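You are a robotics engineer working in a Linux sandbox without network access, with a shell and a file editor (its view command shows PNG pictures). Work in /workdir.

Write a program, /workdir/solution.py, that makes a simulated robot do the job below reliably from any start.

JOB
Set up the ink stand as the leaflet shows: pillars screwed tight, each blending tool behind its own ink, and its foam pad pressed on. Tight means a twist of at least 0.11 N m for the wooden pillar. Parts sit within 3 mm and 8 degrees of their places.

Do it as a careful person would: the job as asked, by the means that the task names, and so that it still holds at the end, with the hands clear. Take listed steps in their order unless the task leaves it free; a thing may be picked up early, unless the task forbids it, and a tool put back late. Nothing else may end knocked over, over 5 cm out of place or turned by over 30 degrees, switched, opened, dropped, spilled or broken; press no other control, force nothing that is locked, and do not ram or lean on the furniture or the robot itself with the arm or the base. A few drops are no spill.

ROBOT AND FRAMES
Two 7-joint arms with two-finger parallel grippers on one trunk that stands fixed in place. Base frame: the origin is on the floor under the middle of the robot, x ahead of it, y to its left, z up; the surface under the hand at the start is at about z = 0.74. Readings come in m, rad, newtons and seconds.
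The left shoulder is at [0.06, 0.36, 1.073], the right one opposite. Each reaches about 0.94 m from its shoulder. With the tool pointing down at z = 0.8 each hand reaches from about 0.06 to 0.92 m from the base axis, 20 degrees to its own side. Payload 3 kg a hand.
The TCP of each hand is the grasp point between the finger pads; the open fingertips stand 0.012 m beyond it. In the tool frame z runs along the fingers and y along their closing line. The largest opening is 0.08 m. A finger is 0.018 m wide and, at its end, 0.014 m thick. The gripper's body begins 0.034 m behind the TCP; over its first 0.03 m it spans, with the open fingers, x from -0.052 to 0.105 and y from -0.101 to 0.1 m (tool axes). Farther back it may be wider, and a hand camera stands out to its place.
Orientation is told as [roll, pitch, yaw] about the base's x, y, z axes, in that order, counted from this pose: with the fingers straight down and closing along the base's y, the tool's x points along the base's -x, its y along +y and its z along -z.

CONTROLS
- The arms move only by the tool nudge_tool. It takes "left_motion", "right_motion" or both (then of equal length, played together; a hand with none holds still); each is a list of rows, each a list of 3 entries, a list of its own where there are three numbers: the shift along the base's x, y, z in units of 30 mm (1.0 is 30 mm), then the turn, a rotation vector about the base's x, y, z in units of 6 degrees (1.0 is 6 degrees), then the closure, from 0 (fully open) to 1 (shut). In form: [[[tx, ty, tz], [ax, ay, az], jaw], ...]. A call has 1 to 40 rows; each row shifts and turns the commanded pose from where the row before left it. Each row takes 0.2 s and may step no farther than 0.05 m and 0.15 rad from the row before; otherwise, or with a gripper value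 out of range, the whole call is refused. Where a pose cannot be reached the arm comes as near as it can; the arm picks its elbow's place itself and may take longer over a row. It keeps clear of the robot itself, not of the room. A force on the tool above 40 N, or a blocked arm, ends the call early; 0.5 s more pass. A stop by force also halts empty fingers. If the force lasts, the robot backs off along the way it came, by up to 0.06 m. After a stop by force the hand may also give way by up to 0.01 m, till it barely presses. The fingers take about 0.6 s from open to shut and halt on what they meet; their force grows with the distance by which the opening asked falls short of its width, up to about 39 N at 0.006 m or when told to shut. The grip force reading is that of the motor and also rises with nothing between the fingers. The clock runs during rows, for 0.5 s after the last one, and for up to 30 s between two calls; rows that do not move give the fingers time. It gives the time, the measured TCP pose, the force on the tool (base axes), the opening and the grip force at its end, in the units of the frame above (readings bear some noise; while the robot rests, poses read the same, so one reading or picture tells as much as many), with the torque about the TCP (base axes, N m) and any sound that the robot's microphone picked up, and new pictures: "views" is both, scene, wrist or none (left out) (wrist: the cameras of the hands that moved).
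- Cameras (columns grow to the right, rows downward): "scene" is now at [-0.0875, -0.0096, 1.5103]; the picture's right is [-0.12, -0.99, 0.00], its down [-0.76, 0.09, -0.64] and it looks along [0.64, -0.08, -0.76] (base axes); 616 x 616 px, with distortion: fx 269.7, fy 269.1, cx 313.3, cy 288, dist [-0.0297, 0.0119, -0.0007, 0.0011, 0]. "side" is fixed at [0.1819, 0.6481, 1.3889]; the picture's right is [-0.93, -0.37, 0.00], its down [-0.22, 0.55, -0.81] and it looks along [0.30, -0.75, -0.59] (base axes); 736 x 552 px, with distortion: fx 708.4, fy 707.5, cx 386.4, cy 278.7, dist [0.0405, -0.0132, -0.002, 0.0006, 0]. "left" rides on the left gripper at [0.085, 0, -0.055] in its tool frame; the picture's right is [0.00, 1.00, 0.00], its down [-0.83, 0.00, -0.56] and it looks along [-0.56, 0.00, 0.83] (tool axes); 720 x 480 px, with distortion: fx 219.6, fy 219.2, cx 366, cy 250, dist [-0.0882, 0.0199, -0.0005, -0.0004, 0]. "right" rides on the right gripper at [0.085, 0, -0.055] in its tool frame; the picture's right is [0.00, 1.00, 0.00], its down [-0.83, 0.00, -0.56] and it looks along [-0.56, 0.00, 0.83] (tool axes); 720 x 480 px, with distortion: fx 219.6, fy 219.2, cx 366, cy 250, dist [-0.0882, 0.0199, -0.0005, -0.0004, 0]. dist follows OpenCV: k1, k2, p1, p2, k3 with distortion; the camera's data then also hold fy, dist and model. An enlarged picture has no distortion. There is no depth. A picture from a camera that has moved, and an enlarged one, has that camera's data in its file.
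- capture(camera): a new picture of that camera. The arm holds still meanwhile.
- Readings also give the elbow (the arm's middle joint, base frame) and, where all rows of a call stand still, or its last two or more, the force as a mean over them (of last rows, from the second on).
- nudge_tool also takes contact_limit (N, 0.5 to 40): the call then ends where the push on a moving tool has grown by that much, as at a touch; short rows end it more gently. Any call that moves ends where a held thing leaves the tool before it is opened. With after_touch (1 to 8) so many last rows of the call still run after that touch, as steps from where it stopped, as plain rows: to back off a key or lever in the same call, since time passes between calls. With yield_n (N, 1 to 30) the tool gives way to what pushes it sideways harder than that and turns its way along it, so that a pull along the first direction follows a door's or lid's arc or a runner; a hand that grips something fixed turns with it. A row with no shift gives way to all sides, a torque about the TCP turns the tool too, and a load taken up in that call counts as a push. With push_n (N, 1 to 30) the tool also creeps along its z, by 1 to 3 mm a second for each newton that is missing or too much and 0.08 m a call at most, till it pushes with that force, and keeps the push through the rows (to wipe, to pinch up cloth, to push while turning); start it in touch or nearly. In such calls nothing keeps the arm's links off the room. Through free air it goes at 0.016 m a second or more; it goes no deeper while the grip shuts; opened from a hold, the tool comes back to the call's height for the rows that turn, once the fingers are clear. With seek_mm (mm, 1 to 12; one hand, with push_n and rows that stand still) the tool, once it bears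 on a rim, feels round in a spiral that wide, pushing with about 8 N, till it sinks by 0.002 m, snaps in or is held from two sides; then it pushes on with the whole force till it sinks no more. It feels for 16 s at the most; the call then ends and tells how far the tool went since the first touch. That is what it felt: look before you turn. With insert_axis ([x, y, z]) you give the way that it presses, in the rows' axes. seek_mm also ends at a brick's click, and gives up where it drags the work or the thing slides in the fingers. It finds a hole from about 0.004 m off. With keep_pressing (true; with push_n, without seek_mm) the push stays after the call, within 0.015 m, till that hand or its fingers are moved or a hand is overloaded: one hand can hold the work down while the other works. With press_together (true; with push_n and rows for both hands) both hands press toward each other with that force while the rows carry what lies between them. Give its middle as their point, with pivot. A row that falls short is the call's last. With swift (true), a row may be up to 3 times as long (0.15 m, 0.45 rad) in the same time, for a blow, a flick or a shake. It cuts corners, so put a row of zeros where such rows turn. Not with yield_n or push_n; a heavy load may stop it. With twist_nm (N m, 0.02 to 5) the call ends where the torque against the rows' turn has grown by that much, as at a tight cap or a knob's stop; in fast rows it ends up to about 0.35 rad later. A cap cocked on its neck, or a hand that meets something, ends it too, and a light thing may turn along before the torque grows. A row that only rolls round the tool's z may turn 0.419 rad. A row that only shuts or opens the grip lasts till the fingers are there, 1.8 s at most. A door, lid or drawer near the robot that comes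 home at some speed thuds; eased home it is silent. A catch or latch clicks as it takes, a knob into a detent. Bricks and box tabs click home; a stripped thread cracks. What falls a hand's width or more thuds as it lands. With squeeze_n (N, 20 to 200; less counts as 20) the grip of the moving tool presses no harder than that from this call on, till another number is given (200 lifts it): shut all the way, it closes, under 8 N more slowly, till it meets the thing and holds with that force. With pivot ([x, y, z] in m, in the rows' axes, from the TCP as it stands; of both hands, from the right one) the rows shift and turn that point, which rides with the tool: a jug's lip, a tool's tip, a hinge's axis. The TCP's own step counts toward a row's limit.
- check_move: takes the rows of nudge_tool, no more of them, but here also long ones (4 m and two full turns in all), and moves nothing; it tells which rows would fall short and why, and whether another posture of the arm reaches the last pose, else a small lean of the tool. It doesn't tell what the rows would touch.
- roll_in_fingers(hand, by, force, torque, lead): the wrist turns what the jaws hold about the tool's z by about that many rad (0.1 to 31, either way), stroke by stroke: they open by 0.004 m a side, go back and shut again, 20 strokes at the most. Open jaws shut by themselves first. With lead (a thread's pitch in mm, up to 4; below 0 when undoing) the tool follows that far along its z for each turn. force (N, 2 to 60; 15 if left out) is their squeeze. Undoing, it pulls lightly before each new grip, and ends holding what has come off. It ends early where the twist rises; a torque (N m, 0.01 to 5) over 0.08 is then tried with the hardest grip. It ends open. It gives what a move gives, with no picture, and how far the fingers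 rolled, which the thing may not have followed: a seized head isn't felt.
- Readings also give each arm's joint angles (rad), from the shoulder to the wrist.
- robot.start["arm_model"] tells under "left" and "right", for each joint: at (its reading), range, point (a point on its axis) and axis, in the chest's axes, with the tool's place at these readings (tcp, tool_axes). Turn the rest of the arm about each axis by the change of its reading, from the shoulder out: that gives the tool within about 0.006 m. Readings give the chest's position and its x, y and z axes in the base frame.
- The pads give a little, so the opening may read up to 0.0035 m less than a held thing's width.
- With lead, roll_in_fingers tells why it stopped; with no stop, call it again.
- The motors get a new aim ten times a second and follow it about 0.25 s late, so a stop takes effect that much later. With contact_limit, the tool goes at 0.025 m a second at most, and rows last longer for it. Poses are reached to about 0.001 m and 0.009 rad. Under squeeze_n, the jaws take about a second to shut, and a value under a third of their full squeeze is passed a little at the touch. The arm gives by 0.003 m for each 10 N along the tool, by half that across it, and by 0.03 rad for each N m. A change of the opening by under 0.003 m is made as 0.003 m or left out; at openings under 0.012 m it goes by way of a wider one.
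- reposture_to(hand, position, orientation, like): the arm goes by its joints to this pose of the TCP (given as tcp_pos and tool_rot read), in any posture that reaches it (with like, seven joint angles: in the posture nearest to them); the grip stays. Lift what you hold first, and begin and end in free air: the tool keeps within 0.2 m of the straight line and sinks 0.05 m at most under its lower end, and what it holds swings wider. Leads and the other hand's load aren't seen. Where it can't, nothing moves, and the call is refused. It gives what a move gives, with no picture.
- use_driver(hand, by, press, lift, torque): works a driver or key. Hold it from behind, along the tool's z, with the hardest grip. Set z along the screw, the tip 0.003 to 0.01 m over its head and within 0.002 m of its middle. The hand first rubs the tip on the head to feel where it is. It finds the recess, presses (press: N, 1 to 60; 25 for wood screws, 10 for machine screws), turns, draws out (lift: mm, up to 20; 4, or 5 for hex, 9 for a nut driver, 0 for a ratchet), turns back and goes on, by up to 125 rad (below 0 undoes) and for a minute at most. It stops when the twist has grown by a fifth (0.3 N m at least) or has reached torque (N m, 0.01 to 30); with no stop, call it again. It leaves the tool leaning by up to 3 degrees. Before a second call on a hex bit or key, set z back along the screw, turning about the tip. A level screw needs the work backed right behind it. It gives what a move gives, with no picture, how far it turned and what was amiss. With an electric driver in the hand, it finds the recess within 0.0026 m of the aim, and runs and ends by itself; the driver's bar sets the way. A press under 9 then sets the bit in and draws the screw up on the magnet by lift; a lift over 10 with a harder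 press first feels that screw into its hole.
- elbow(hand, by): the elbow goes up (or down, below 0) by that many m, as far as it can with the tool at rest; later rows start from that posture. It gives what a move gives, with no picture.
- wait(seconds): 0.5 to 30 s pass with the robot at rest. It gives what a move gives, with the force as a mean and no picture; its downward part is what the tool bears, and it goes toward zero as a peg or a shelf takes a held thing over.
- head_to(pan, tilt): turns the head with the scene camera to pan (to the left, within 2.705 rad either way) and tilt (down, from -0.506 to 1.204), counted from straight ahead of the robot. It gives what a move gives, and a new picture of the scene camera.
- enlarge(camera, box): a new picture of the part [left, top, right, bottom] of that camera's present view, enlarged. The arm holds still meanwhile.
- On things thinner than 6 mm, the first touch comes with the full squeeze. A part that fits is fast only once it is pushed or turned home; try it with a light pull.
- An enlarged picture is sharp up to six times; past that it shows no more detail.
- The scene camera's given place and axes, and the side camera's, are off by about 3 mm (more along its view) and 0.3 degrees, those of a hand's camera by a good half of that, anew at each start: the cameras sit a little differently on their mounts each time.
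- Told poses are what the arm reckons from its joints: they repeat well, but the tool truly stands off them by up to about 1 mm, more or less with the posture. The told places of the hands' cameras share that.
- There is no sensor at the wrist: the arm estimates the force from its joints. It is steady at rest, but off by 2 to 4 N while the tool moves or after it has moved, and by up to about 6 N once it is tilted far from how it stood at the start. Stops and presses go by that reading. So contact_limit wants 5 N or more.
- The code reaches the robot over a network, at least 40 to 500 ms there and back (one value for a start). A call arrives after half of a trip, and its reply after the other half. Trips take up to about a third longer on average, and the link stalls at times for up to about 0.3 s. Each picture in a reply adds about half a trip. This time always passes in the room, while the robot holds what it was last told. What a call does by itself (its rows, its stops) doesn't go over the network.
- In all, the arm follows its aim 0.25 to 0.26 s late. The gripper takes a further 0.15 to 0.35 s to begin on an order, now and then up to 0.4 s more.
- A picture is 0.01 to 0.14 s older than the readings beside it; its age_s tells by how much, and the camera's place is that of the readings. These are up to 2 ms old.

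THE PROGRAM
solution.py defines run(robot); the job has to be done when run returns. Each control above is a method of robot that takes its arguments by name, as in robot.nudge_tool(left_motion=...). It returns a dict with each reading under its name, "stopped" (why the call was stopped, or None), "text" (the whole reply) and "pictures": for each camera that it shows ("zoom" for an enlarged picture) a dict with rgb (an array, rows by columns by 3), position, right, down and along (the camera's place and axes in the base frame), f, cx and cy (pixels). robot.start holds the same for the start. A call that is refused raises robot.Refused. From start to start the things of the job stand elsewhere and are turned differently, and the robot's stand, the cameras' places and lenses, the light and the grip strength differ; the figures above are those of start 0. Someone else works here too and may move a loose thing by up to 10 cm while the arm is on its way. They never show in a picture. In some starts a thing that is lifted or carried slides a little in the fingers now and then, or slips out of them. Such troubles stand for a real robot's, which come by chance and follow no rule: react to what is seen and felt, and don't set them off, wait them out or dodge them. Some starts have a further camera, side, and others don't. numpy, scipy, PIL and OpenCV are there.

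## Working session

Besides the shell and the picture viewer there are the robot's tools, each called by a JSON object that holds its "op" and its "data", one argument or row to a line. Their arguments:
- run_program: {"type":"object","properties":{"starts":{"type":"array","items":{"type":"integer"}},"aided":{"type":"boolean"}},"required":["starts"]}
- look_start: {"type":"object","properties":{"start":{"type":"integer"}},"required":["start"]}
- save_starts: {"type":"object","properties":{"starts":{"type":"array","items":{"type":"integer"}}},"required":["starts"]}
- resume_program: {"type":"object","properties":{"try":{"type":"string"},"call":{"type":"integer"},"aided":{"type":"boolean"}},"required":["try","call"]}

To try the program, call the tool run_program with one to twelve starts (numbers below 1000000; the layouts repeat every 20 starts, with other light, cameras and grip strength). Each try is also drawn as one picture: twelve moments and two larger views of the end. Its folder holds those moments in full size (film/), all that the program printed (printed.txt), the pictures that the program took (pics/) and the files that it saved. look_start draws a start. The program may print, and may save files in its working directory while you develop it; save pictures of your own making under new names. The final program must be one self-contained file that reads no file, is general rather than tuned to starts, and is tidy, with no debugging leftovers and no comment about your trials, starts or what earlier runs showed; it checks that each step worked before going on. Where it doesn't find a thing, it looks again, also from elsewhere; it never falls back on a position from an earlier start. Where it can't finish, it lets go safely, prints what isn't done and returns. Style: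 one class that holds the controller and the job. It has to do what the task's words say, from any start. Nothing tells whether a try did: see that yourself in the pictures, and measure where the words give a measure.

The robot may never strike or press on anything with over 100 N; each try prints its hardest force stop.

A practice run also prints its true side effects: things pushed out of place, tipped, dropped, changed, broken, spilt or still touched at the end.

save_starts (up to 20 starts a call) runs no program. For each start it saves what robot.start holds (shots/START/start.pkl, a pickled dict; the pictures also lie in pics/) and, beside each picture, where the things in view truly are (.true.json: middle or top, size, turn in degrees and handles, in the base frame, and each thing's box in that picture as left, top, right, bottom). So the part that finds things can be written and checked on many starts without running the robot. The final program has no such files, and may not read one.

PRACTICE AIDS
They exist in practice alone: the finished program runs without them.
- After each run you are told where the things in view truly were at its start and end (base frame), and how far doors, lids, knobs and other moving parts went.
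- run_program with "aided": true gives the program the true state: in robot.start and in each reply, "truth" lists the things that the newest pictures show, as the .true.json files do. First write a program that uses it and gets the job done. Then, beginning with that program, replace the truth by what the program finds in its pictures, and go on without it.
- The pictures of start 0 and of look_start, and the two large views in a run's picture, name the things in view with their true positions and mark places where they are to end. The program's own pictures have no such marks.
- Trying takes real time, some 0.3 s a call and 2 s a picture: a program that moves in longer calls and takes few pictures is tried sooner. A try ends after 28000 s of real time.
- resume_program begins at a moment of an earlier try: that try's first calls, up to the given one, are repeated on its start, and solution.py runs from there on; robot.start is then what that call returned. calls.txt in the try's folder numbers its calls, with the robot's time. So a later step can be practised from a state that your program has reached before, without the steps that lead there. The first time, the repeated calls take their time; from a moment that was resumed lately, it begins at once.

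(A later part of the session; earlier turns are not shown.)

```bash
                    self.survey()
                    surveyed = True
                self.advance(self.unfinished()[0])
            except (Setback, self.robot.Refused) as setback:
                print("Setback:", setback)
                setbacks, surveyed = setbacks + 1, False
                self.let_go()
            if not self.unfinished() or setbacks > MOST_SETBACKS:
                break
        if self.working:
            self.park(self.working)
        for kind in self.unfinished():
            print(f"Not done: {COUNT[kind] - len(self.seated(kind))} of {COUNT[kind]} {kind}s are not in place.")


def run(robot):
    InkStand(robot).run()
E
python - <<'E'
s=open('/workdir/src/p1_head.py').read()
a=s.index('RESTS = {')
s=s[:a]+'''USUAL_RESTS = {"rail": [(0, np.pi)], "pillar": [(0, 0), (np.pi / 2, 2 * np.pi)],
               "cube": [(0, np.pi / 2)], "tool": [(0, 0)], "pad": [(0, 0)]}
OTHER_RESTS = {"cube": [(np.pi / 2, 2 * np.pi), (np.pi, np.pi / 2)], "tool": [(1.42, 2 * np.pi), (np.pi, 0)],
               "pad": [(np.pi / 2, 2 * np.pi), (np.pi, 0)]}
'''
open('/workdir/src/p1_head.py','w').write(s)
s=open('/workdir/src/p2_geom.py').read()
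s=s.replace('''def difference(''','''def levelled(pose):
    """The pose without its tilt, where that is too small to be more than an error of measuring."""
    return stepped(pose, np.r_[0, 0, 0, swing(pose[:3, 2], UP)]) if tilt_of(pose) < 0.07 else pose


def difference(''')
open('/workdir/src/p2_geom.py','w').write(s)
s=open('/workdir/src/p4_find.py').read()
s=s.replace("def name_inks(hues):","def name_inks(hues, inks=tuple(INKS)):").replace("best = min(itertools.permutations(INKS, len(hues)), key=lambda inks: sum(min(m, 15) for m in map(misfit, hues, inks)))","best = min(itertools.permutations(inks, len(hues)),\n               key=lambda names: sum(min(m, 15) for m in map(misfit, hues, names)))")
open('/workdir/src/p4_find.py','w').write(s)
E
cat > src/p6_dev.py <<'E'


# ---- DEV ONLY
import pickle, time, traceback
np.set_printoptions(precision=4, suppress=True, linewidth=200)
def mm(v): return np.round(np.asarray(v) * 1000, 1).tolist()
def dg(v): return np.round(np.degrees(v), 1).tolist()
def show(p): return f"{mm(p[:3,3])} tilt {dg(tilt_of(p))} yaw {dg(heading(p[:3,0]))}"
def showt(p): return f"{mm(p[:3,3])} rpy {dg(Rotation.from_matrix(p[:3,:3]@DOWN).as_euler('xyz'))}"
class Spy:
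    def __init__(s, robot): s.r = robot; s.start = robot.start; s.Refused = robot.Refused; s.n = 0; s.truth = {}; s.t = 0
    def __getattr__(s, name):
        def f(**k):
            r = getattr(s.r, name)(**k); s.n += 1; s.t = r.get('time', s.t)
            for t in r.get('truth') or []: s.truth[t['name']] = t
            if r.get('stopped'): print(f'  [{s.n}] {name} stopped:', r['stopped'][:170])
            if name == 'check_move' and 'every row' not in r['text']: print(f'  [{s.n}] check:', r['text'][:200].replace('\n', ' '))
            if name == 'roll_in_fingers': print(f'  [{s.n}] rolled', {a: b for a, b in r.items() if 'roll' in a or 'stroke' in a}, r[k['hand'] + '_tcp_pos'], r[k['hand'] + '_wrist_torque'])
            for a in r:
                if ('sound' in a or 'heard' in a) and r[a]: print(f'  [{s.n}] SOUND', r[a])
            if 'push_n' in k: h = 'left' if 'left_motion' in k else 'right'; print(f'  [{s.n}] pushed', r[h + '_tcp_pos'], r[h + '_contact_force'], r.get(h + '_mean force'))
            return r
        return f
class Dev(InkStand):
    def say(s, *a): print(f'[{s.robot.n} {s.robot.t:.0f}s cpu{time.process_time():.0f}]', *a)
    def err(s, thing):
        c = [(np.linalg.norm(d), d, n, t) for n, t in s.robot.truth.items() if thing.kind in n for d in [apply(thing.pose, [0, 0, -.026 * (thing.kind == 'tool')]) - t['centre']]]
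        if not c: return ''
        _, d, n, t = min(c, key=lambda x: x[0]); return f"| {n.split()[0]} err {mm(d)} t{t['tilt']}"
    def look(s, camera, points):
        v = super().look(camera, points); s.lastview = v
        s.log[s.robot.n] = dict(pose=v.pose, f=v.f, middle=v.middle, gains=s.gains[camera], screens=v.screens, camera=camera, tool=s.tool(camera) if camera in HANDS else None, fixtures=dict(s.fixtures), things=[dict(vars(t)) for t in s.things], truth=dict(s.robot.truth))
        return v
    def calibrate(s, hand):
        super().calibrate(hand); s.say('cal', hand, show(s.plates[hand]), mm(difference(s.mounts[hand], CAMERA_MOUNT)))
    def survey(s):
        super().survey(); s.say('survey', 'rack' in s.fixtures and mm((inverse(s.fixtures['plate']) @ s.fixtures['rack'])[:3, 3]))
        for t in s.things:
            if t.seat is None: print('    ', t.kind, round(t.merit, 2), t.hue and round(float(t.hue)), show(t.pose), s.err(t))
    def plan(s, thing):
        p = super().plan(thing)
        s.say('plan', thing.kind, s.seat_for(thing), p and f'{p.hand} cost {p.cost:.1f} final {p.final} open {p.opening:.3f} pick {showt(p.pick)} place {showt(p.place)}'); return p
    def inspect(s, hand, thing):
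        try: super().inspect(hand, thing)
        finally: s.say('inspect', thing.kind, round(LAST[0].merit, 2), thing.hue and round(float(thing.hue)), show(LAST[0].pose), s.err(thing))
    def inspect_held(s, hand, *a):
        before = s.held.in_hand; MERITS.clear()
        try: return super().inspect_held(hand, *a)
        finally: d = difference(s.held.in_hand, before); s.say('held', s.held.kind, np.round([MERITS[0], max(MERITS)], 2) if MERITS else None, 'open', s.opening(hand), 'change', mm(d[:3]), dg(d[3:]), s.err(s.held))
    def measure_seat(s, hand, seat):
        g = super().measure_seat(hand, seat); s.say('seat shift', mm(difference(g, s.seat_pose(s.held.kind, seat, hand))), 'q', round(QS[0], 2)); return g
    def settle(s, hand, goal, *a):
        n = s.robot.n; super().settle(hand, goal, *a); s.say('settled', s.robot.n - n, mm(difference(s.tool(hand), goal)))
    def release(s, hand):
        s.say('release at', show(s.tool(hand) @ s.held.in_hand), s.readings[hand + '_contact_force'], s.readings[hand + '_joint angles']); super().release(hand)
    def in_place(s, hand, thing, seat):
        ok = super().in_place(hand, thing, seat); s.say('IN PLACE' if ok else 'NOT IN PLACE', thing.kind, seat, mm(thing.pose[:3, 3] - s.seat_pose(thing.kind, seat, hand)[:3, 3]), dg(tilt_of(thing.pose))); return ok
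    def advance(s, kind):
        s.states[s.robot.n] = pickle.dumps({k: v for k, v in vars(s).items() if k not in ('robot', 'log', 'states', 'lastview', 'readings', 'lenses')} | dict(readings={k: v for k, v in s.readings.items() if k != 'pictures'}, lenses={c: dict(l, rgb=np.empty(l['rgb'].shape[:2] + (0,))) for c, l in s.lenses.items()}))
        s.say('ADVANCE', kind)
        if kind == STOP_AT: raise KeyError('stop')
        super().advance(kind)
LAST, MERITS, QS = [None], [], [0]
_sighting, _judged, _fit = sighting, judged, fit
def sighting(*a, **k): LAST[0] = _sighting(*a, **k); return LAST[0]
def judged(*a, **k): r = _judged(*a, **k); MERITS.append(r.merit); return r
def fit(*a, **k): r = _fit(*a, **k); QS[0] = r[1]; return r
def run(robot):
    spy = Spy(robot)
    if STATE: spy.start = dict(robot.start, pictures={})
    d = Dev(spy); d.log, d.states = {}, {}
    if STATE:
        import base64, zlib
        vars(d).update(pickle.loads(zlib.decompress(base64.b64decode(STATE)))); spy.n = STATE_N
    try: d.run()
    except Exception: print(traceback.format_exc()[-900:])
    d.say('END', d.unfinished())
    pickle.dump((d.log, d.states), open('log.pkl', 'wb'))
E
cat > dev/build.py <<'E'
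"""build.py [final] [stop=kind] [state=run:call] [set=CODE]"""
import sys, glob, pickle, base64, zlib
args = dict(a.split('=', 1) if '=' in a else (a, 1) for a in sys.argv[1:])
files = sorted(glob.glob('/workdir/src/p[1-5]*.py'))
s = ''.join(open(f).read() for f in files)
if 'final' not in args:
    s += open('/workdir/src/p6_dev.py').read() + f"STOP_AT = {args.get('stop')!r}\nSTATE = None\n"
    if 'state' in args:
        run, n = args['state'].split(':'); st = pickle.load(open(f'/workdir/runs/{run}/log.pkl', 'rb'))[1][int(n)]
        s += f"STATE_N = {n}\nSTATE = {base64.b64encode(zlib.compress(st))!r}\n"
    s += args.get('set', '').replace(';', '\n') + '\n'
    if 'extra' in args: s += open(args['extra']).read()
compile(s, 'solution.py', 'exec'); open('/workdir/solution.py', 'w').write(s); print(files, len(s.splitlines()), 'lines')
E
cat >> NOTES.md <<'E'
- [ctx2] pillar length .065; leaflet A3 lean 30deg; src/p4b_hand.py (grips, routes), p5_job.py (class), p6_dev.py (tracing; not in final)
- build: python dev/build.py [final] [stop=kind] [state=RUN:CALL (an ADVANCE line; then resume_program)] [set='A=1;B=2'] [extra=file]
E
python dev/build.py set='MOST_SETBACKS=3;MOST_MOVES=28' && python -c "
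import solution as s, numpy as np
print(s.CAMERA_MOUNT, len(s.hand_skin(40)))"
```

```text
['/workdir/src/p1_head.py', '/workdir/src/p2_geom.py', '/workdir/src/p3_vision.py', '/workdir/src/p4_find.py', '/workdir/src/p4b_hand.py', '/workdir/src/p5_job.py'] 1443 lines
[[ 0.     -0.8273 -0.5618  0.085 ]
 [ 1.      0.      0.      0.    ]
 [ 0.     -0.5618  0.8273 -0.055 ]
 [ 0.      0.      0.      1.    ]] 2086
```

{"op": "run_program", "data": {
  "starts": [0,3],
  "aided": true
}}

```text
start 0: the program ran to its end; ended at 1244 s after 599 calls; force stops 0; side effects: none; picture: runs/008_start0/film.png
truly, at the start (base frame, m): five hole rail middle [0.655, -0.08, 0.764], turned -90.0 degrees; brown ink cube middle [0.38, -0.335, 0.755], turned -170.0 degrees; brown blending tool middle [0.59, 0.175, 0.793], turned -90.0 degrees; brown foam pad middle [0.505, 0.19, 0.755], turned -90.0 degrees; blue ink cube middle [0.38, -0.217, 0.755], turned -93.0 degrees; blue blending tool middle [0.65, 0.15, 0.793], turned -90.0 degrees; blue foam pad middle [0.435, 0.22, 0.755], turned -90.0 degrees; green ink cube middle [0.567, -0.396, 0.76], turned -127.0 degrees; green blending tool middle [0.65, 0.2, 0.793], turned -90.0 degrees; green foam pad middle [0.505, 0.25, 0.755], turned -90.0 degrees; red ink cube middle [0.443, -0.263, 0.76], turned -93.0 degrees; red blending tool middle [0.59, 0.225, 0.793], turned -90.0 degrees; red foam pad middle [0.435, 0.16, 0.755], turned -90.0 degrees; yellow ink cube middle [0.399, -0.445, 0.76], turned -79.0 degrees; yellow blending tool middle [0.65, 0.25, 0.793], turned -90.0 degrees; yellow foam pad middle [0.525, 0.118, 0.755], turned 101.0 degrees
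truly, at the end (base frame, m): five hole rail middle [0.555, -0.081, 0.838], turned -90.0 degrees; brown ink cube middle [0.494, 0.007, 0.771], turned 0.0 degrees; brown blending tool middle [0.554, 0.006, 0.824], turned -89.0 degrees; brown foam pad middle [0.554, 0.008, 0.863], turned 151.0 degrees; blue ink cube middle [0.493, -0.038, 0.771], turned 90.0 degrees; blue blending tool middle [0.554, -0.037, 0.824], turned -90.0 degrees; blue foam pad middle [0.555, -0.037, 0.863], turned -87.0 degrees; green ink cube middle [0.493, -0.081, 0.771], turned -180.0 degrees; green blending tool middle [0.554, -0.082, 0.824], turned -93.0 degrees; green foam pad middle [0.554, -0.08, 0.863], turned -123.0 degrees; red ink cube middle [0.493, -0.126, 0.771], turned -90.0 degrees; red blending tool middle [0.554, -0.125, 0.824], turned -91.0 degrees; red foam pad middle [0.555, -0.124, 0.863], turned -93.0 degrees; yellow ink cube middle [0.493, -0.169, 0.771], turned -89.0 degrees; yellow blending tool middle [0.554, -0.17, 0.824], turned -90.0 degrees; yellow foam pad middle [0.525, 0.118, 0.755], turned 101.0 degrees
far along as the tool got
  [524] pushed [0.5565, -0.1262, 0.8803] [-2.0, 6.1, 29.4] [-2.44, 6.2, 25.04]
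[526 1006s cpu143] inspect pad 0.83 3 [555.7, -125.0, 863.6] tilt 1.5 yaw -0.0 | red err [0.7, -0.0, 0.6] t0
[526 1006s cpu143] NOT IN PLACE pad 3 [0.3, -1.5, 1.9] 1.5
[526 1006s cpu143] ADVANCE pad
[526 1006s cpu165] plan pad 4 None
[528 1006s cpu165] plan pad 3 left cost 3.3 final True open 0.042 pick [555.7, -125.0, 872.6] rpy [0.0, 0.0, -120.0] place [555.1, -123.8, 870.2] rpy [-0.0, 0.0, -120.0]
[530 1030s cpu165] inspect pad 0.87 0 [555.4, -125.1, 863.2] tilt 0.7 yaw -0.0 | red err [0.4, -0.1, 0.2] t0
[532 1030s cpu165] plan pad 3 left cost 3.3 final True open 0.042 pick [555.4, -125.1, 872.2] rpy [0.0, 0.0, -120.0] place [555.1, -123.8, 870.2] rpy [-0.0, 0.0, -120.0]
[539 1040s cpu166] held pad [0.64 0.64] open 0.0203 change [-0.2, -0.2, -0.6] [0.0, 1.6, -0.0] | red err [-0.6, -0.4, 1.2] t0
[539 1040s cpu166] seat shift [-0.7, -0.3, 0.0, 0.0, -0.0, 0.0] q 0.7
[546 1048s cpu166] settled 5 [0.3, -0.4, 0.6, -1.3, -1.3, -4.1]
[546 1048s cpu166] release at [555.0, -124.2, 862.3] tilt 0.1 yaw -0.2 [3.3, -1.5, 15.4] [0.319, 0.754, 0.539, 1.611, -0.426, 0.894, -1.091]
[549 1052s cpu166] inspect pad 0.87 1 [555.4, -124.4, 863.2] tilt 0.1 yaw 0.0 | red err [0.4, -0.4, 0.2] t0
[549 1052s cpu166] IN PLACE pad 3 [0.0, -0.9, 1.5] 0.1
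  [553] pushed [0.5563, -0.1258, 0.8803] [-1.2, 5.8, 28.5] [-2.24, 6.77, 25.9]
[555 1060s cpu166] inspect pad 0.82 3 [555.5, -124.3, 863.6] tilt 0.1 yaw -0.0 | red err [0.5, -0.3, 0.6] t0
[555 1060s cpu166] IN PLACE pad 3 [0.1, -0.8, 1.8] 0.1
[555 1060s cpu166] ADVANCE pad
[555 1060s cpu188] plan pad 4 None
Setback: no pad can be found and gripped
[569 1106s cpu196] survey [93.8, 278.8, 44.8]
     pad 0.85 46 [526.0, 117.4, 755.2] tilt 0.7 yaw 0.0 | yellow err [1.0, -0.6, 0.2] t0
[569 1106s cpu196] ADVANCE pad
[569 1106s cpu219] plan pad 4 None
Setback: no pad can be found and gripped
[583 1158s cpu227] survey [93.8, 281.3, 47.2]
     pad 0.85 46 [525.5, 117.7, 755.2] tilt 0.4 yaw 0.0 | yellow err [0.5, -0.3, 0.2] t0
[583 1158s cpu227] ADVANCE pad
[583 1158s cpu252] plan pad 4 None
Setback: no pad can be found and gripped
[597 1210s cpu258] survey [94.5, 276.9, 44.9]
     pad 0.85 46 [525.0, 117.7, 755.5] tilt 0.6 yaw -0.0 | yellow err [0.0, -0.3, 0.5] t0
[597 1210s cpu258] ADVANCE pad
[597 1210s cpu282] plan pad 4 None
Setback: no pad can be found and gripped
Not done: 1 of 5 pads are not in place.
[599 1244s cpu282] END ['pad']

start 3: the program ran to its end; ended at 1055 s after 565 calls; force stops 0; side effects: none; picture: runs/008_start3/film.png
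truly, at the start (base frame, m): five hole rail middle [0.655, 0.02, 0.764], turned -90.0 degrees; brown ink cube middle [0.409, 0.081, 0.76], turned 151.0 degrees; brown blending tool middle [0.59, 0.275, 0.793], turned -90.0 degrees; brown foam pad middle [0.505, 0.29, 0.755], turned -90.0 degrees; blue ink cube middle [0.381, 0.006, 0.755], turned -84.0 degrees; blue blending tool middle [0.65, 0.25, 0.793], turned -90.0 degrees; blue foam pad middle [0.435, 0.32, 0.755], turned -90.0 degrees; green ink cube middle [0.384, -0.145, 0.757], turned 52.0 degrees; green blending tool middle [0.65, 0.3, 0.793], turned -90.0 degrees; green foam pad middle [0.514, 0.359, 0.755], turned 73.0 degrees; red ink cube middle [0.676, -0.341, 0.76], turned 54.0 degrees; red blending tool middle [0.59, 0.325, 0.793], turned -90.0 degrees; red foam pad middle [0.426, 0.272, 0.755], turned -15.0 degrees; yellow ink cube middle [0.558, -0.319, 0.76], turned -147.0 degrees; yellow blending tool middle [0.65, 0.35, 0.793], turned -90.0 degrees; yellow foam pad middle [0.505, 0.23, 0.755], turned -90.0 degrees
truly, at the end (base frame, m): five hole rail middle [0.555, 0.02, 0.838], turned -90.0 degrees; brown ink cube middle [0.493, 0.108, 0.771], turned 90.0 degrees; brown blending tool middle [0.554, 0.108, 0.824], turned -90.0 degrees; brown foam pad middle [0.555, 0.108, 0.863], turned -139.0 degrees; blue ink cube middle [0.493, 0.064, 0.771], turned 88.0 degrees; blue blending tool middle [0.554, 0.065, 0.824], turned -90.0 degrees; blue foam pad middle [0.554, 0.065, 0.863], turned -105.0 degrees; green ink cube middle [0.494, 0.019, 0.771], turned -90.0 degrees; green blending tool middle [0.554, 0.02, 0.824], turned -90.0 degrees; green foam pad middle [0.554, 0.02, 0.863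], turned 28.0 degrees; red ink cube middle [0.493, -0.025, 0.771], turned 0.0 degrees; red blending tool middle [0.555, -0.023, 0.824], turned -105.0 degrees; red foam pad middle [0.554, -0.022, 0.863], turned -15.0 degrees; yellow ink cube middle [0.493, -0.068, 0.771], turned 90.0 degrees; yellow blending tool middle [0.554, -0.069, 0.824], turned -89.0 degrees; yellow foam pad middle [0.555, -0.068, 0.863], turned -169.0 degrees
] inspect pad 0.92 221 [435.3, 318.9, 755.1] tilt 2.2 yaw 0.0 | blue err [0.3, -1.1, 0.1] t0
[520 999s cpu207] plan pad 1 left cost 3.2 final True open 0.042 pick [435.3, 318.9, 764.1] rpy [0.0, 0.0, -45.0] place [555.4, 65.0, 871.0] rpy [0.1, 0.0, -45.0]
[526 1010s cpu207] held pad [0.42 0.53] open 0.0198 change [1.7, -0.2, -0.7] [-0.1, 10.8, 0.0] | blue err [-1.0, 0.9, 0.3] t0
[526 1010s cpu207] seat shift [0.7, -0.5, 0.0, 0.0, 0.0, 0.0] q 0.77
[533 1019s cpu207] settled 5 [0.1, -0.3, 0.8, 0.4, -0.7, 3.3]
[533 1019s cpu207] release at [556.0, 63.3, 862.3] tilt 0.1 yaw -14.8 [0.6, -0.6, 15.7] [-0.134, 0.433, 0.63, 2.229, -0.356, 0.421, -0.295]
[536 1022s cpu207] inspect pad 0.73 216 [555.8, 63.9, 862.7] tilt 16.2 yaw -14.0 | blue err [-0.2, 0.9, -0.3] t0
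[536 1022s cpu207] NOT IN PLACE pad 1 [0.6, -0.2, 1.2] 16.2
[537 1022s cpu208] inspect pad 0.76 206 [555.7, 63.7, 862.4] tilt 15.1 yaw -14.2 | blue err [-0.3, 0.7, -0.6] t0
[537 1022s cpu208] NOT IN PLACE pad 1 [0.5, -0.4, 0.8] 15.1
[537 1022s cpu208] ADVANCE pad
[539 1022s cpu208] plan pad 1 left cost 3.0 final True open 0.042 pick [554.6, 65.7, 871.0] rpy [0.0, -15.1, -59.8] place [555.4, 65.0, 871.0] rpy [0.1, 0.0, -60.0]
[541 1024s cpu208] inspect pad 0.77 201 [555.8, 64.3, 862.6] tilt 14.1 yaw -14.4 | blue err [-0.2, 1.3, -0.4] t0
[543 1024s cpu208] plan pad 1 left cost 2.9 final True open 0.042 pick [554.8, 66.2, 871.3] rpy [0.0, -14.1, -60.8] place [555.4, 65.0, 871.0] rpy [0.1, 0.1, -75.0]
[550 1034s cpu208] held pad [0.58 0.59] open 0.0198 change [-0.0, -0.0, 1.0] [0.1, 3.9, -0.0] | blue err [-0.3, 0.8, -1.6] t14
[550 1034s cpu208] seat shift [-0.0, 0.7, -0.0, -0.0, -0.0, -0.0] q 0.94
[555 1039s cpu208] settled 3 [0.3, 0.4, 0.2, -2.7, 0.1, -2.3]
[555 1039s cpu208] release at [555.5, 65.2, 861.7] tilt 0.1 yaw -15.1 [-1.8, 1.5, 11.1] [-0.084, 0.433, 0.604, 2.166, -0.38, 0.579, -0.276]
[558 1042s cpu208] inspect pad 0.89 220 [555.3, 64.0, 863.2] tilt 2.1 yaw -15.0 | blue err [0.3, 0.0, 0.2] t0
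[558 1042s cpu208] IN PLACE pad 1 [0.1, -0.0, 1.7] 2.1
  [561] nudge_tool stopped: stopped in row 2 (left hand): the force on the tool changed by as much as was asked; the commanded pose now lies on the row's line, as far along as the tool got
  [562] pushed [0.556, 0.0623, 0.8799] [-5.9, 3.4, 29.1] [-5.67, 3.93, 25.94]
[564 1050s cpu209] inspect pad 0.81 221 [554.6, 64.6, 863.0] tilt 2.1 yaw -15.0 | blue err [0.6, -0.4, -0.0] t0
[564 1050s cpu209] IN PLACE pad 1 [-0.7, 0.6, 1.5] 2.1
[565 1055s cpu209] END []
```

```bash
cd /workdir && cut -c1-210 runs/008_start0/printed.txt | head -120
```

```text
[14 25s cpu3] cal left [525.1, -79.7, 768.2] tilt 0.0 yaw 0.3 [0.9, -2.8, -0.5, 2.3, -0.2, -3.9]
[29 52s cpu4] cal right [525.1, -79.8, 767.7] tilt 0.0 yaw -0.0 [2.6, 0.5, -1.5, -0.7, -1.0, -0.2]
[35 63s cpu44] survey [95.8, 278.4, 44.9]
     pillar 0.89 None [661.6, -448.6, 762.7] tilt 90.9 yaw 49.8 
     pillar 0.89 None [656.0, -330.0, 762.4] tilt 90.0 yaw 73.9 
     rail 0.89 None [655.8, -79.6, 763.6] tilt 1.9 yaw 0.1 | five err [0.8, 0.4, -0.4] t0
     cube 0.92 0 [443.7, -262.5, 760.2] tilt 1.6 yaw -2.7 | red err [0.7, 0.5, 0.2] t0
     cube 0.87 125 [567.7, -396.0, 759.8] tilt 3.2 yaw 52.9 | green err [0.7, 0.0, -0.2] t0
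     cube 0.86 28 [380.9, -334.8, 754.8] tilt 22.6 yaw 9.6 | brown err [0.9, 0.2, -0.2] t25
     cube 0.84 48 [397.5, -445.3, 758.3] tilt 1.4 yaw 11.1 | yellow err [-1.5, -0.3, -1.7] t0
     cube 0.8 223 [379.5, -216.4, 753.3] tilt 21.5 yaw -4.2 | blue err [-0.5, 0.6, -1.7] t22
     tool 0.88 10 [589.3, 226.3, 818.4] tilt 0.9 yaw -0.0 | red err [-0.8, 0.9, -0.6] t0
     tool 0.86 25 [590.0, 175.8, 819.5] tilt 1.2 yaw 0.0 | brown err [0.5, 0.4, 0.6] t0
     tool 0.85 40 [649.4, 251.9, 818.2] tilt 1.1 yaw -0.0 | yellow err [-1.0, 1.6, -0.8] t0
     tool 0.84 224 [651.0, 151.0, 818.7] tilt 2.1 yaw 0.0 | blue err [1.9, 0.8, -0.3] t0
     tool 0.84 83 [649.7, 201.4, 818.5] tilt 1.9 yaw -0.0 | green err [-1.1, 1.3, -0.5] t0
     pad 0.88 120 [503.6, 250.8, 755.0] tilt 0.8 yaw 0.0 | green err [-1.4, 0.8, 0.0] t0
     pad 0.86 220 [433.5, 220.4, 754.4] tilt 0.3 yaw -0.0 | blue err [-1.5, 0.4, -0.6] t0
     pad 0.85 47 [525.0, 118.3, 756.3] tilt 0.6 yaw -0.0 | yellow err [0.0, 0.3, 1.3] t0
     pad 0.84 24 [503.7, 190.1, 756.0] tilt 1.8 yaw -0.0 | brown err [-1.3, 0.1, 1.0] t0
     pad 0.8 1 [434.2, 159.9, 755.7] tilt 0.6 yaw -0.0 | red err [-0.8, -0.1, 0.7] t0
[35 63s cpu44] ADVANCE pillar
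[37 63s cpu44] plan pillar 0 right cost 3.9 final False open 0.036 pick [649.7, -464.4, 766.6] rpy [0.0, -22.9, 53.0] place [623.9, -255.8, 802.4] rpy [0.0, 68.0, 105.0]
[39 99s cpu44] inspect pillar 0.92 None [662.3, -448.4, 762.2] tilt 89.9 yaw -104.5 
[41 99s cpu44] plan pillar 0 right cost 3.7 final False open 0.036 pick [650.3, -464.0, 766.4] rpy [-0.0, -21.9, 52.5] place [623.9, -255.8, 802.4] rpy [0.0, 68.0, 105.0]
[47 112s cpu44] held pillar [0.95 0.95] open 0.0226 change [-0.6, 0.1, 0.1] [0.1, -0.3, 0.2] 
[49 115s cpu44] release at [624.8, -259.5, 783.0] tilt 0.1 yaw -75.0 [-1.8, 0.7, -1.6] [1.18, 0.988, -0.77, 1.908, -0.62, 0.963, -0.787]
[51 118s cpu44] ADVANCE pillar
[53 118s cpu44] plan pillar 0 right cost 2.8 final True open 0.036 pick [624.8, -259.5, 807.5] rpy [0.0, 0.0, 90.0] place [555.1, 48.2, 824.7] rpy [-0.0, -0.0, 90.0]
[55 122s cpu44] inspect pillar 0.98 None [624.8, -258.7, 782.6] tilt 0.2 yaw -75.0 
[57 122s cpu44] plan pillar 0 right cost 2.6 final True open 0.036 pick [624.8, -258.7, 807.1] rpy [0.0, 0.0, 90.0] place [555.1, 48.2, 824.7] rpy [-0.0, -0.0, 90.0]
[63 132s cpu45] held pillar [0.93 0.93] open 0.0239 change [-0.9, -0.1, 0.4] [-0.0, 1.9, 0.0] 
[63 132s cpu45] seat shift [-0.4, 0.1, 0.1, 0.1, 0.0, 0.1] q 0.99
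[65 134s cpu45] settled 1 [-0.0, -0.3, 0.1, -4.7, 2.5, 3.5]
[66 136s cpu45] release at [554.8, 49.4, 804.5] tilt 0.5 yaw -74.8 [-1.2, 0.0, 6.5] [0.869, 0.616, -0.192, 1.869, 0.22, 0.656, -1.03]
  [69] rolled {'fingers rolled': 18.85, 'strokes': 7} [0.5556, 0.0472, 0.822] [0.07, 0.19, -0.05]
  [70] roll_in_fingers stopped: the twist at the wrist rose to the torque asked for
  [70] rolled {'fingers rolled': 5.445, 'strokes': 4} [0.5559, 0.047, 0.8216] [0.04, 0.2, 0.13]
[72 242s cpu45] inspect pillar 0.97 None [555.7, 47.1, 800.6] tilt 0.2 yaw -75.0 
[72 242s cpu45] IN PLACE pillar 0 [0.6, -1.2, 0.4] 0.2
[72 242s cpu45] ADVANCE pillar
[74 242s cpu45] plan pillar 1 right cost 5.3 final False open 0.036 pick [670.5, -313.9, 766.5] rpy [-0.0, 42.0, 48.2] place [606.0, -283.7, 804.4] rpy [-0.0, -48.0, 105.0]
[76 248s cpu45] inspect pillar 0.98 None [654.7, -328.5, 762.7] tilt 89.8 yaw 51.1 
[78 248s cpu45] plan pillar 1 right cost 4.9 final False open 0.036 pick [669.2, -312.4, 766.8] rpy [-0.0, 41.8, 48.3] place [606.0, -283.7, 804.4] rpy [-0.0, -48.0, 105.0]
[84 262s cpu46] held pillar [0.97 0.97] open 0.0228 change [-0.7, 0.1, 0.4] [-0.0, -1.4, 0.0] 
[86 264s cpu46] release at [604.6, -279.9, 783.1] tilt 0.2 yaw 105.0 [1.6, -3.7, 1.1] [-0.583, 0.712, 0.55, 1.991, 0.527, 0.913, -2.337]
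[88 267s cpu46] ADVANCE pillar
[90 267s cpu46] plan pillar 1 right cost 2.7 final True open 0.036 pick [604.6, -279.9, 807.6] rpy [0.0, 0.0, 90.0] place [555.0, -207.8, 824.6] rpy [-0.0, -0.0, 90.0]
[92 271s cpu46] inspect pillar 0.97 None [605.4, -280.2, 782.9] tilt 0.2 yaw 105.0 
[94 271s cpu46] plan pillar 1 right cost 2.5 final True open 0.036 pick [605.4, -280.2, 807.4] rpy [0.0, 0.0, 90.0] place [555.0, -207.8, 824.6] rpy [-0.0, -0.0, 90.0]
[101 281s cpu46] held pillar [0.95 0.95] open 0.0238 change [0.3, 0.1, 0.0] [-0.1, 0.1, 0.0] 
[101 281s cpu46] seat shift [-0.5, -0.8, 0.1, 0.0, 0.0, -2.7] q 0.98
[106 287s cpu46] settled 4 [-0.3, 0.4, -0.4, 4.1, -7.7, -0.2]
  [107] nudge_tool stopped: stopped in row 2 (right hand): the force on the tool changed by as much as was asked; the commanded pose now lies on the row's line, as far along as the tool got
[107 288s cpu46] release at [555.2, -207.9, 805.2] tilt 0.2 yaw 104.9 [1.1, -2.0, -0.3] [0.033, 0.354, 0.246, 2.33, -0.175, 0.473, -1.147]
  [110] rolled {'fingers rolled': 19.373, 'strokes': 7} [0.5547, -0.2093, 0.827] [0.01, -0.01, 0.1]
  [111] roll_in_fingers stopped: the twist at the wrist rose to the torque asked for
  [111] rolled {'fingers rolled': 5.445, 'strokes': 4} [0.5556, -0.2088, 0.8256] [-0.1, 0.06, 0.1]
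[113 395s cpu46] inspect pillar 0.95 None [556.4, -209.3, 800.1] tilt 0.8 yaw 105.0 
[113 395s cpu46] IN PLACE pillar 1 [1.4, -1.5, -0.1] 0.8
[113 395s cpu46] ADVANCE rail
[115 395s cpu46] plan rail 0 right cost 3.3 final True open 0.052 pick [655.8, -79.6, 768.6] rpy [0.0, 0.0, 90.1] place [555.1, -79.8, 841.7] rpy [-0.0, -0.0, 90.0]
[117 403s cpu46] inspect rail 0.99 None [655.1, -80.3, 764.3] tilt 1.4 yaw -0.1 | five err [0.1, -0.3, 0.3] t0
[119 403s cpu46] plan rail 0 right cost 2.9 final True open 0.052 pick [655.1, -80.3, 769.3] rpy [0.0, 0.0, 89.9] place [555.1, -79.8, 841.7] rpy [-0.0, -0.0, 90.0]
[125 413s cpu46] held rail [0.93 0.93] open 0.0395 change [0.3, -0.1, 0.4] [-0.1, -0.3, -0.1] | five err [-0.2, -0.3, 0.3] t0
[125 413s cpu46] seat shift [0.1, -0.9, -0.0, -0.0, -0.0, -1.0] q 0.99
[127 416s cpu46] settled 1 [-0.1, 0.2, 0.0, -2.6, -2.4, -0.9]
[128 417s cpu46] release at [555.2, -81.0, 838.2] tilt 0.1 yaw -0.1 [0.0, -1.7, 3.0] [0.332, 0.424, 0.178, 2.152, -0.145, 0.578, -0.946]
[131 420s cpu47] inspect rail 0.96 None [555.2, -80.7, 838.0] tilt 0.3 yaw -0.2 | five err [0.2, 0.3, -0.0] t0
[131 420s cpu47] IN PLACE rail 0 [0.2, -0.9, 1.3] 0.3
[131 420s cpu47] ADVANCE cube
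[133 420s cpu47] plan cube 2 right cost 3.1 final True open 0.044 pick [564.3, -400.5, 775.4] rpy [0.0, -17.0, 52.9] place [487.4, -79.7, 787.8] rpy [0.0, -17.0, -0.0]
[135 424s cpu47] inspect cube 0.91 124 [567.7, -395.8, 759.9] tilt 0.5 yaw 53.2 | green err [0.7, 0.2, -0.1] t0
[137 424s cpu47] plan cube 2 right cost 3.0 final True open 0.044 pick [564.3, -400.3, 775.5] rpy [0.0, -17.0, 53.2] place [487.4, -79.7, 787.8] rpy [0.0, -17.0, -0.0]
[143 437s cpu48] held cube [0.87 0.87] open 0.0314 change [0.3, 0.1, -0.7] [-0.0, 0.0, -0.0] | green err [-0.3, 0.5, 0.2] t0
[143 437s cpu48] seat shift [0.1, -0.5, 0.0, 0.1, -0.0, -0.5] q 0.77
[150 445s cpu48] settled 5 [-0.0, -0.3, -0.1, 3.4, -2.3, 2.7]
[150 445s cpu48] release at [493.2, -80.4, 772.1] tilt 0.3 yaw 0.1 [0.8, -0.2, 0.7] [0.74, 0.456, -0.241, 2.4, -0.883, 0.059, 1.408]
[153 448s cpu48] inspect cube 0.89 119 [493.1, -80.5, 771.3] tilt 0.3 yaw -0.0 | green err [0.1, 0.5, 0.3] t0
[153 448s cpu48] IN PLACE cube 2 [0.0, -0.7, -0.4] 0.3
[153 448s cpu48] ADVANCE cube
[155 448s cpu49] plan cube 0 right cost 4.2 final True open 0.044 pick [380.1, -335.2, 771.3] rpy [-0.9, 5.6, -170.1] place [487.5, 8.3, 787.8] rpy [0.0, -17.0, -0.0]
[157 458s cpu49] inspect cube 0.9 19 [379.8, -335.7, 755.1] tilt 23.9 yaw 8.3 | brown err [-0.2, -0.7, 0.1] t24
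[159 458s cpu51] plan cube 0 right cost 3.7 final True open 0.044 pick [378.6, -335.9, 771.7] rpy [0.1, 6.9, -171.8] place [487.5, 8.3, 787.8] rpy [0.0, -17.0, -0.0]
[165 476s cpu51] held cube [0.86 0.86] open 0.0314 change [0.4, 0.1, -0.1] [-0.1, 0.0, 0.2] | brown err [-0.3, 0.7, 0.8] t0
[165 476s cpu51] seat shift [0.6, -0.7, 0.1, 0.0, -0.0, -0.1] q 0.86
  [167] nudge_tool stopped: stopped in row 2 (right hand): the force on the tool changed by as much as was asked; the commanded pose now lies on the row's line, as far along as the tool got
[169 480s cpu51] held cube [0.87 0.87] open 0.0314 change [-0.0, 0.0, -0.1] [-0.1, -0.0, 0.0] | brown err [0.1, 0.5, 0.5] t0
[169 480s cpu51] seat shift [1.2, -0.1, 0.1, 0.0, -0.0, -0.6] q 0.83
  [171] nudge_tool stopped: stopped in row 2 (right hand): the force on the tool changed by as much as was asked; the commanded pose now lies on the row's line, as far along as the tool got
[173 483s cpu51] held cube [0.86 0.86] open 0.0314 change [0.0, 0.0, -0.1] [-0.2, -0.0, -0.0] | brown err [-0.6, 0.4, 0.6] t0
[173 483s cpu51] seat shift [0.5, -0.4, 0.1, -0.0, -0.0, -0.3] q 0.88
[176 488s cpu51] settled 1 [-0.1, 0.0, -0.1, 3.4, 0.4, 2.1]
[176 488s cpu51] release at [493.5, 7.9, 772.2] tilt 0.2 yaw -179.9 [1.7, -0.9, -1.2] [0.75, 0.529, -0.082, 2.224, -0.77, 0.215, 1.421]
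[179 490s cpu51] inspect cube 0.91 24 [494.0, 7.6, 771.3] tilt 0.1 yaw 179.8 | brown err [0.0, 0.6, 0.3] t0
[179 490s cpu51] IN PLACE cube 0 [0.9, -0.7, -0.4] 0.1
[179 490s cpu51] ADVANCE cube
[181 490s cpu52] plan cube 4 right cost 2.5 final True open 0.044 pick [392.0, -446.4, 773.9] rpy [-0.0, -17.0, 11.1] place [487.4, -167.7, 787.7] rpy [0.0, -17.0, -0.0]
[183 497s cpu52] inspect cube 0.88 45 [399.6, -444.8, 760.0] tilt 0.1 yaw 11.1 | yellow err [0.6, 0.2, 0.0] t0
[185 497s cpu52] plan cube 4 right cost 2.4 final True open 0.044 pick [394.1, -445.9, 775.6] rpy [-0.0, -17.0, 11.1] place [487.4, -167.7, 787.7] rpy [0.0, -17.0, -0.0]
[192 509s cpu52] held cube [0.87 0.87] open 0.0314 change [0.0, 0.1, -0.3] [-0.0, -0.1, 0.1] | yellow err [0.6, 0.5, -0.4] t0
[192 509s cpu52] seat shift [0.6, -0.5, 0.1, 0.0, -0.0, -0.3] q 0.86
[196 514s cpu52] settled 2 [-0.3, 0.0, 0.1, 2.2, 2.2, 4.4]
[196 514s cpu52] release at [493.3, -168.2, 772.3] tilt 0.2 yaw 0.2 [0.3, 0.5, -1.2] [1.016, 0.475, -0.342, 2.487, 1.161, -0.038, -0.442]
[199 517s cpu53] inspect cube 0.89 45 [493.6, -168.2, 771.2] tilt 0.2 yaw 1.0 | yellow err [0.6, 0.8, 0.2] t0
[199 517s cpu53] IN PLACE cube 4 [0.5, -0.5, -0.4] 0.2
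[199 517s cpu53] ADVANCE cube
[201 517s cpu56] plan cube 3 right cost 5.3 final True open 0.044 pick [439.0, -262.2, 776.0] rpy [0.0, -11.0, -2.7] place [488.3, -123.7, 796.0] rpy [0.0, -11.0, -0.0]
[203 522s cpu56] inspect cube 0.89 2 [443.5, -262.8, 760.1] tilt 0.1 yaw -3.0 | red err [0.5, 0.2, 0.1] t0
[205 522s cpu59] plan cube 3 right cost 5.3 final True open 0.044 pick [438.8, -262.6, 776.0] rpy [0.0, -11.0, -3.0] place [488.3, -123.7, 796.0] rpy [0.0, -11.0, -0.0]
[212 536s cpu59] held cube [0.88 0.88] open 0.0314 change [0.0, 0.1, -0.0] [0.0, -0.0, 0.1] | red err [-0.3, 0.6, -0.2] t0
[212 536s cpu59] seat shift [0.7, -0.2, 0.0, 0.0, -0.0, -0.2] q 0.91
[219 545s cpu59] settled 5 [0.3, 0.1, 0.6, 1.2, -1.4, -3.1]
[219 545s cpu59] release at [494.0, -123.9, 779.8] tilt 0.1 yaw -0.2 [1.3, 2.5, -2.5] [1.271, 0.497, -0.592, 2.449, 0.841, 0.183, -0.059]
[222 548s cpu59] inspect cube 0.89 1 [493.2, -125.4, 771.2] tilt 0.1 yaw -0.1 | red err [0.2, -0.4, 0.2] t0
[222 548s cpu59] IN PLACE cube 3 [0.1, -1.6, -0.5] 0.1
[222 548s cpu59] ADVANCE cube
[224 548s cpu62] plan cube 1 right cost 6.6 final True open 0.044 pick [379.1, -217.5, 769.8] rpy [-3.9, 4.2, 177.0] place [487.5, -35.7, 796.8] rpy [0.0, -17.0, -0.0]
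[226 558s cpu63] inspect cube 0.91 223 [379.1, -216.3, 755.0] tilt 21.8 yaw -2.8 | blue err [0.1, 0.7, -0.0] t22
[228 558s cpu66] plan cube 1 right cost 5.9 final True open 0.044 pick [378.5, -216.3, 771.5] rpy [-0.1, 4.8, 177.2] place [487.5, -35.7, 796.8] rpy [0.0, -17.0, -0.0]
```

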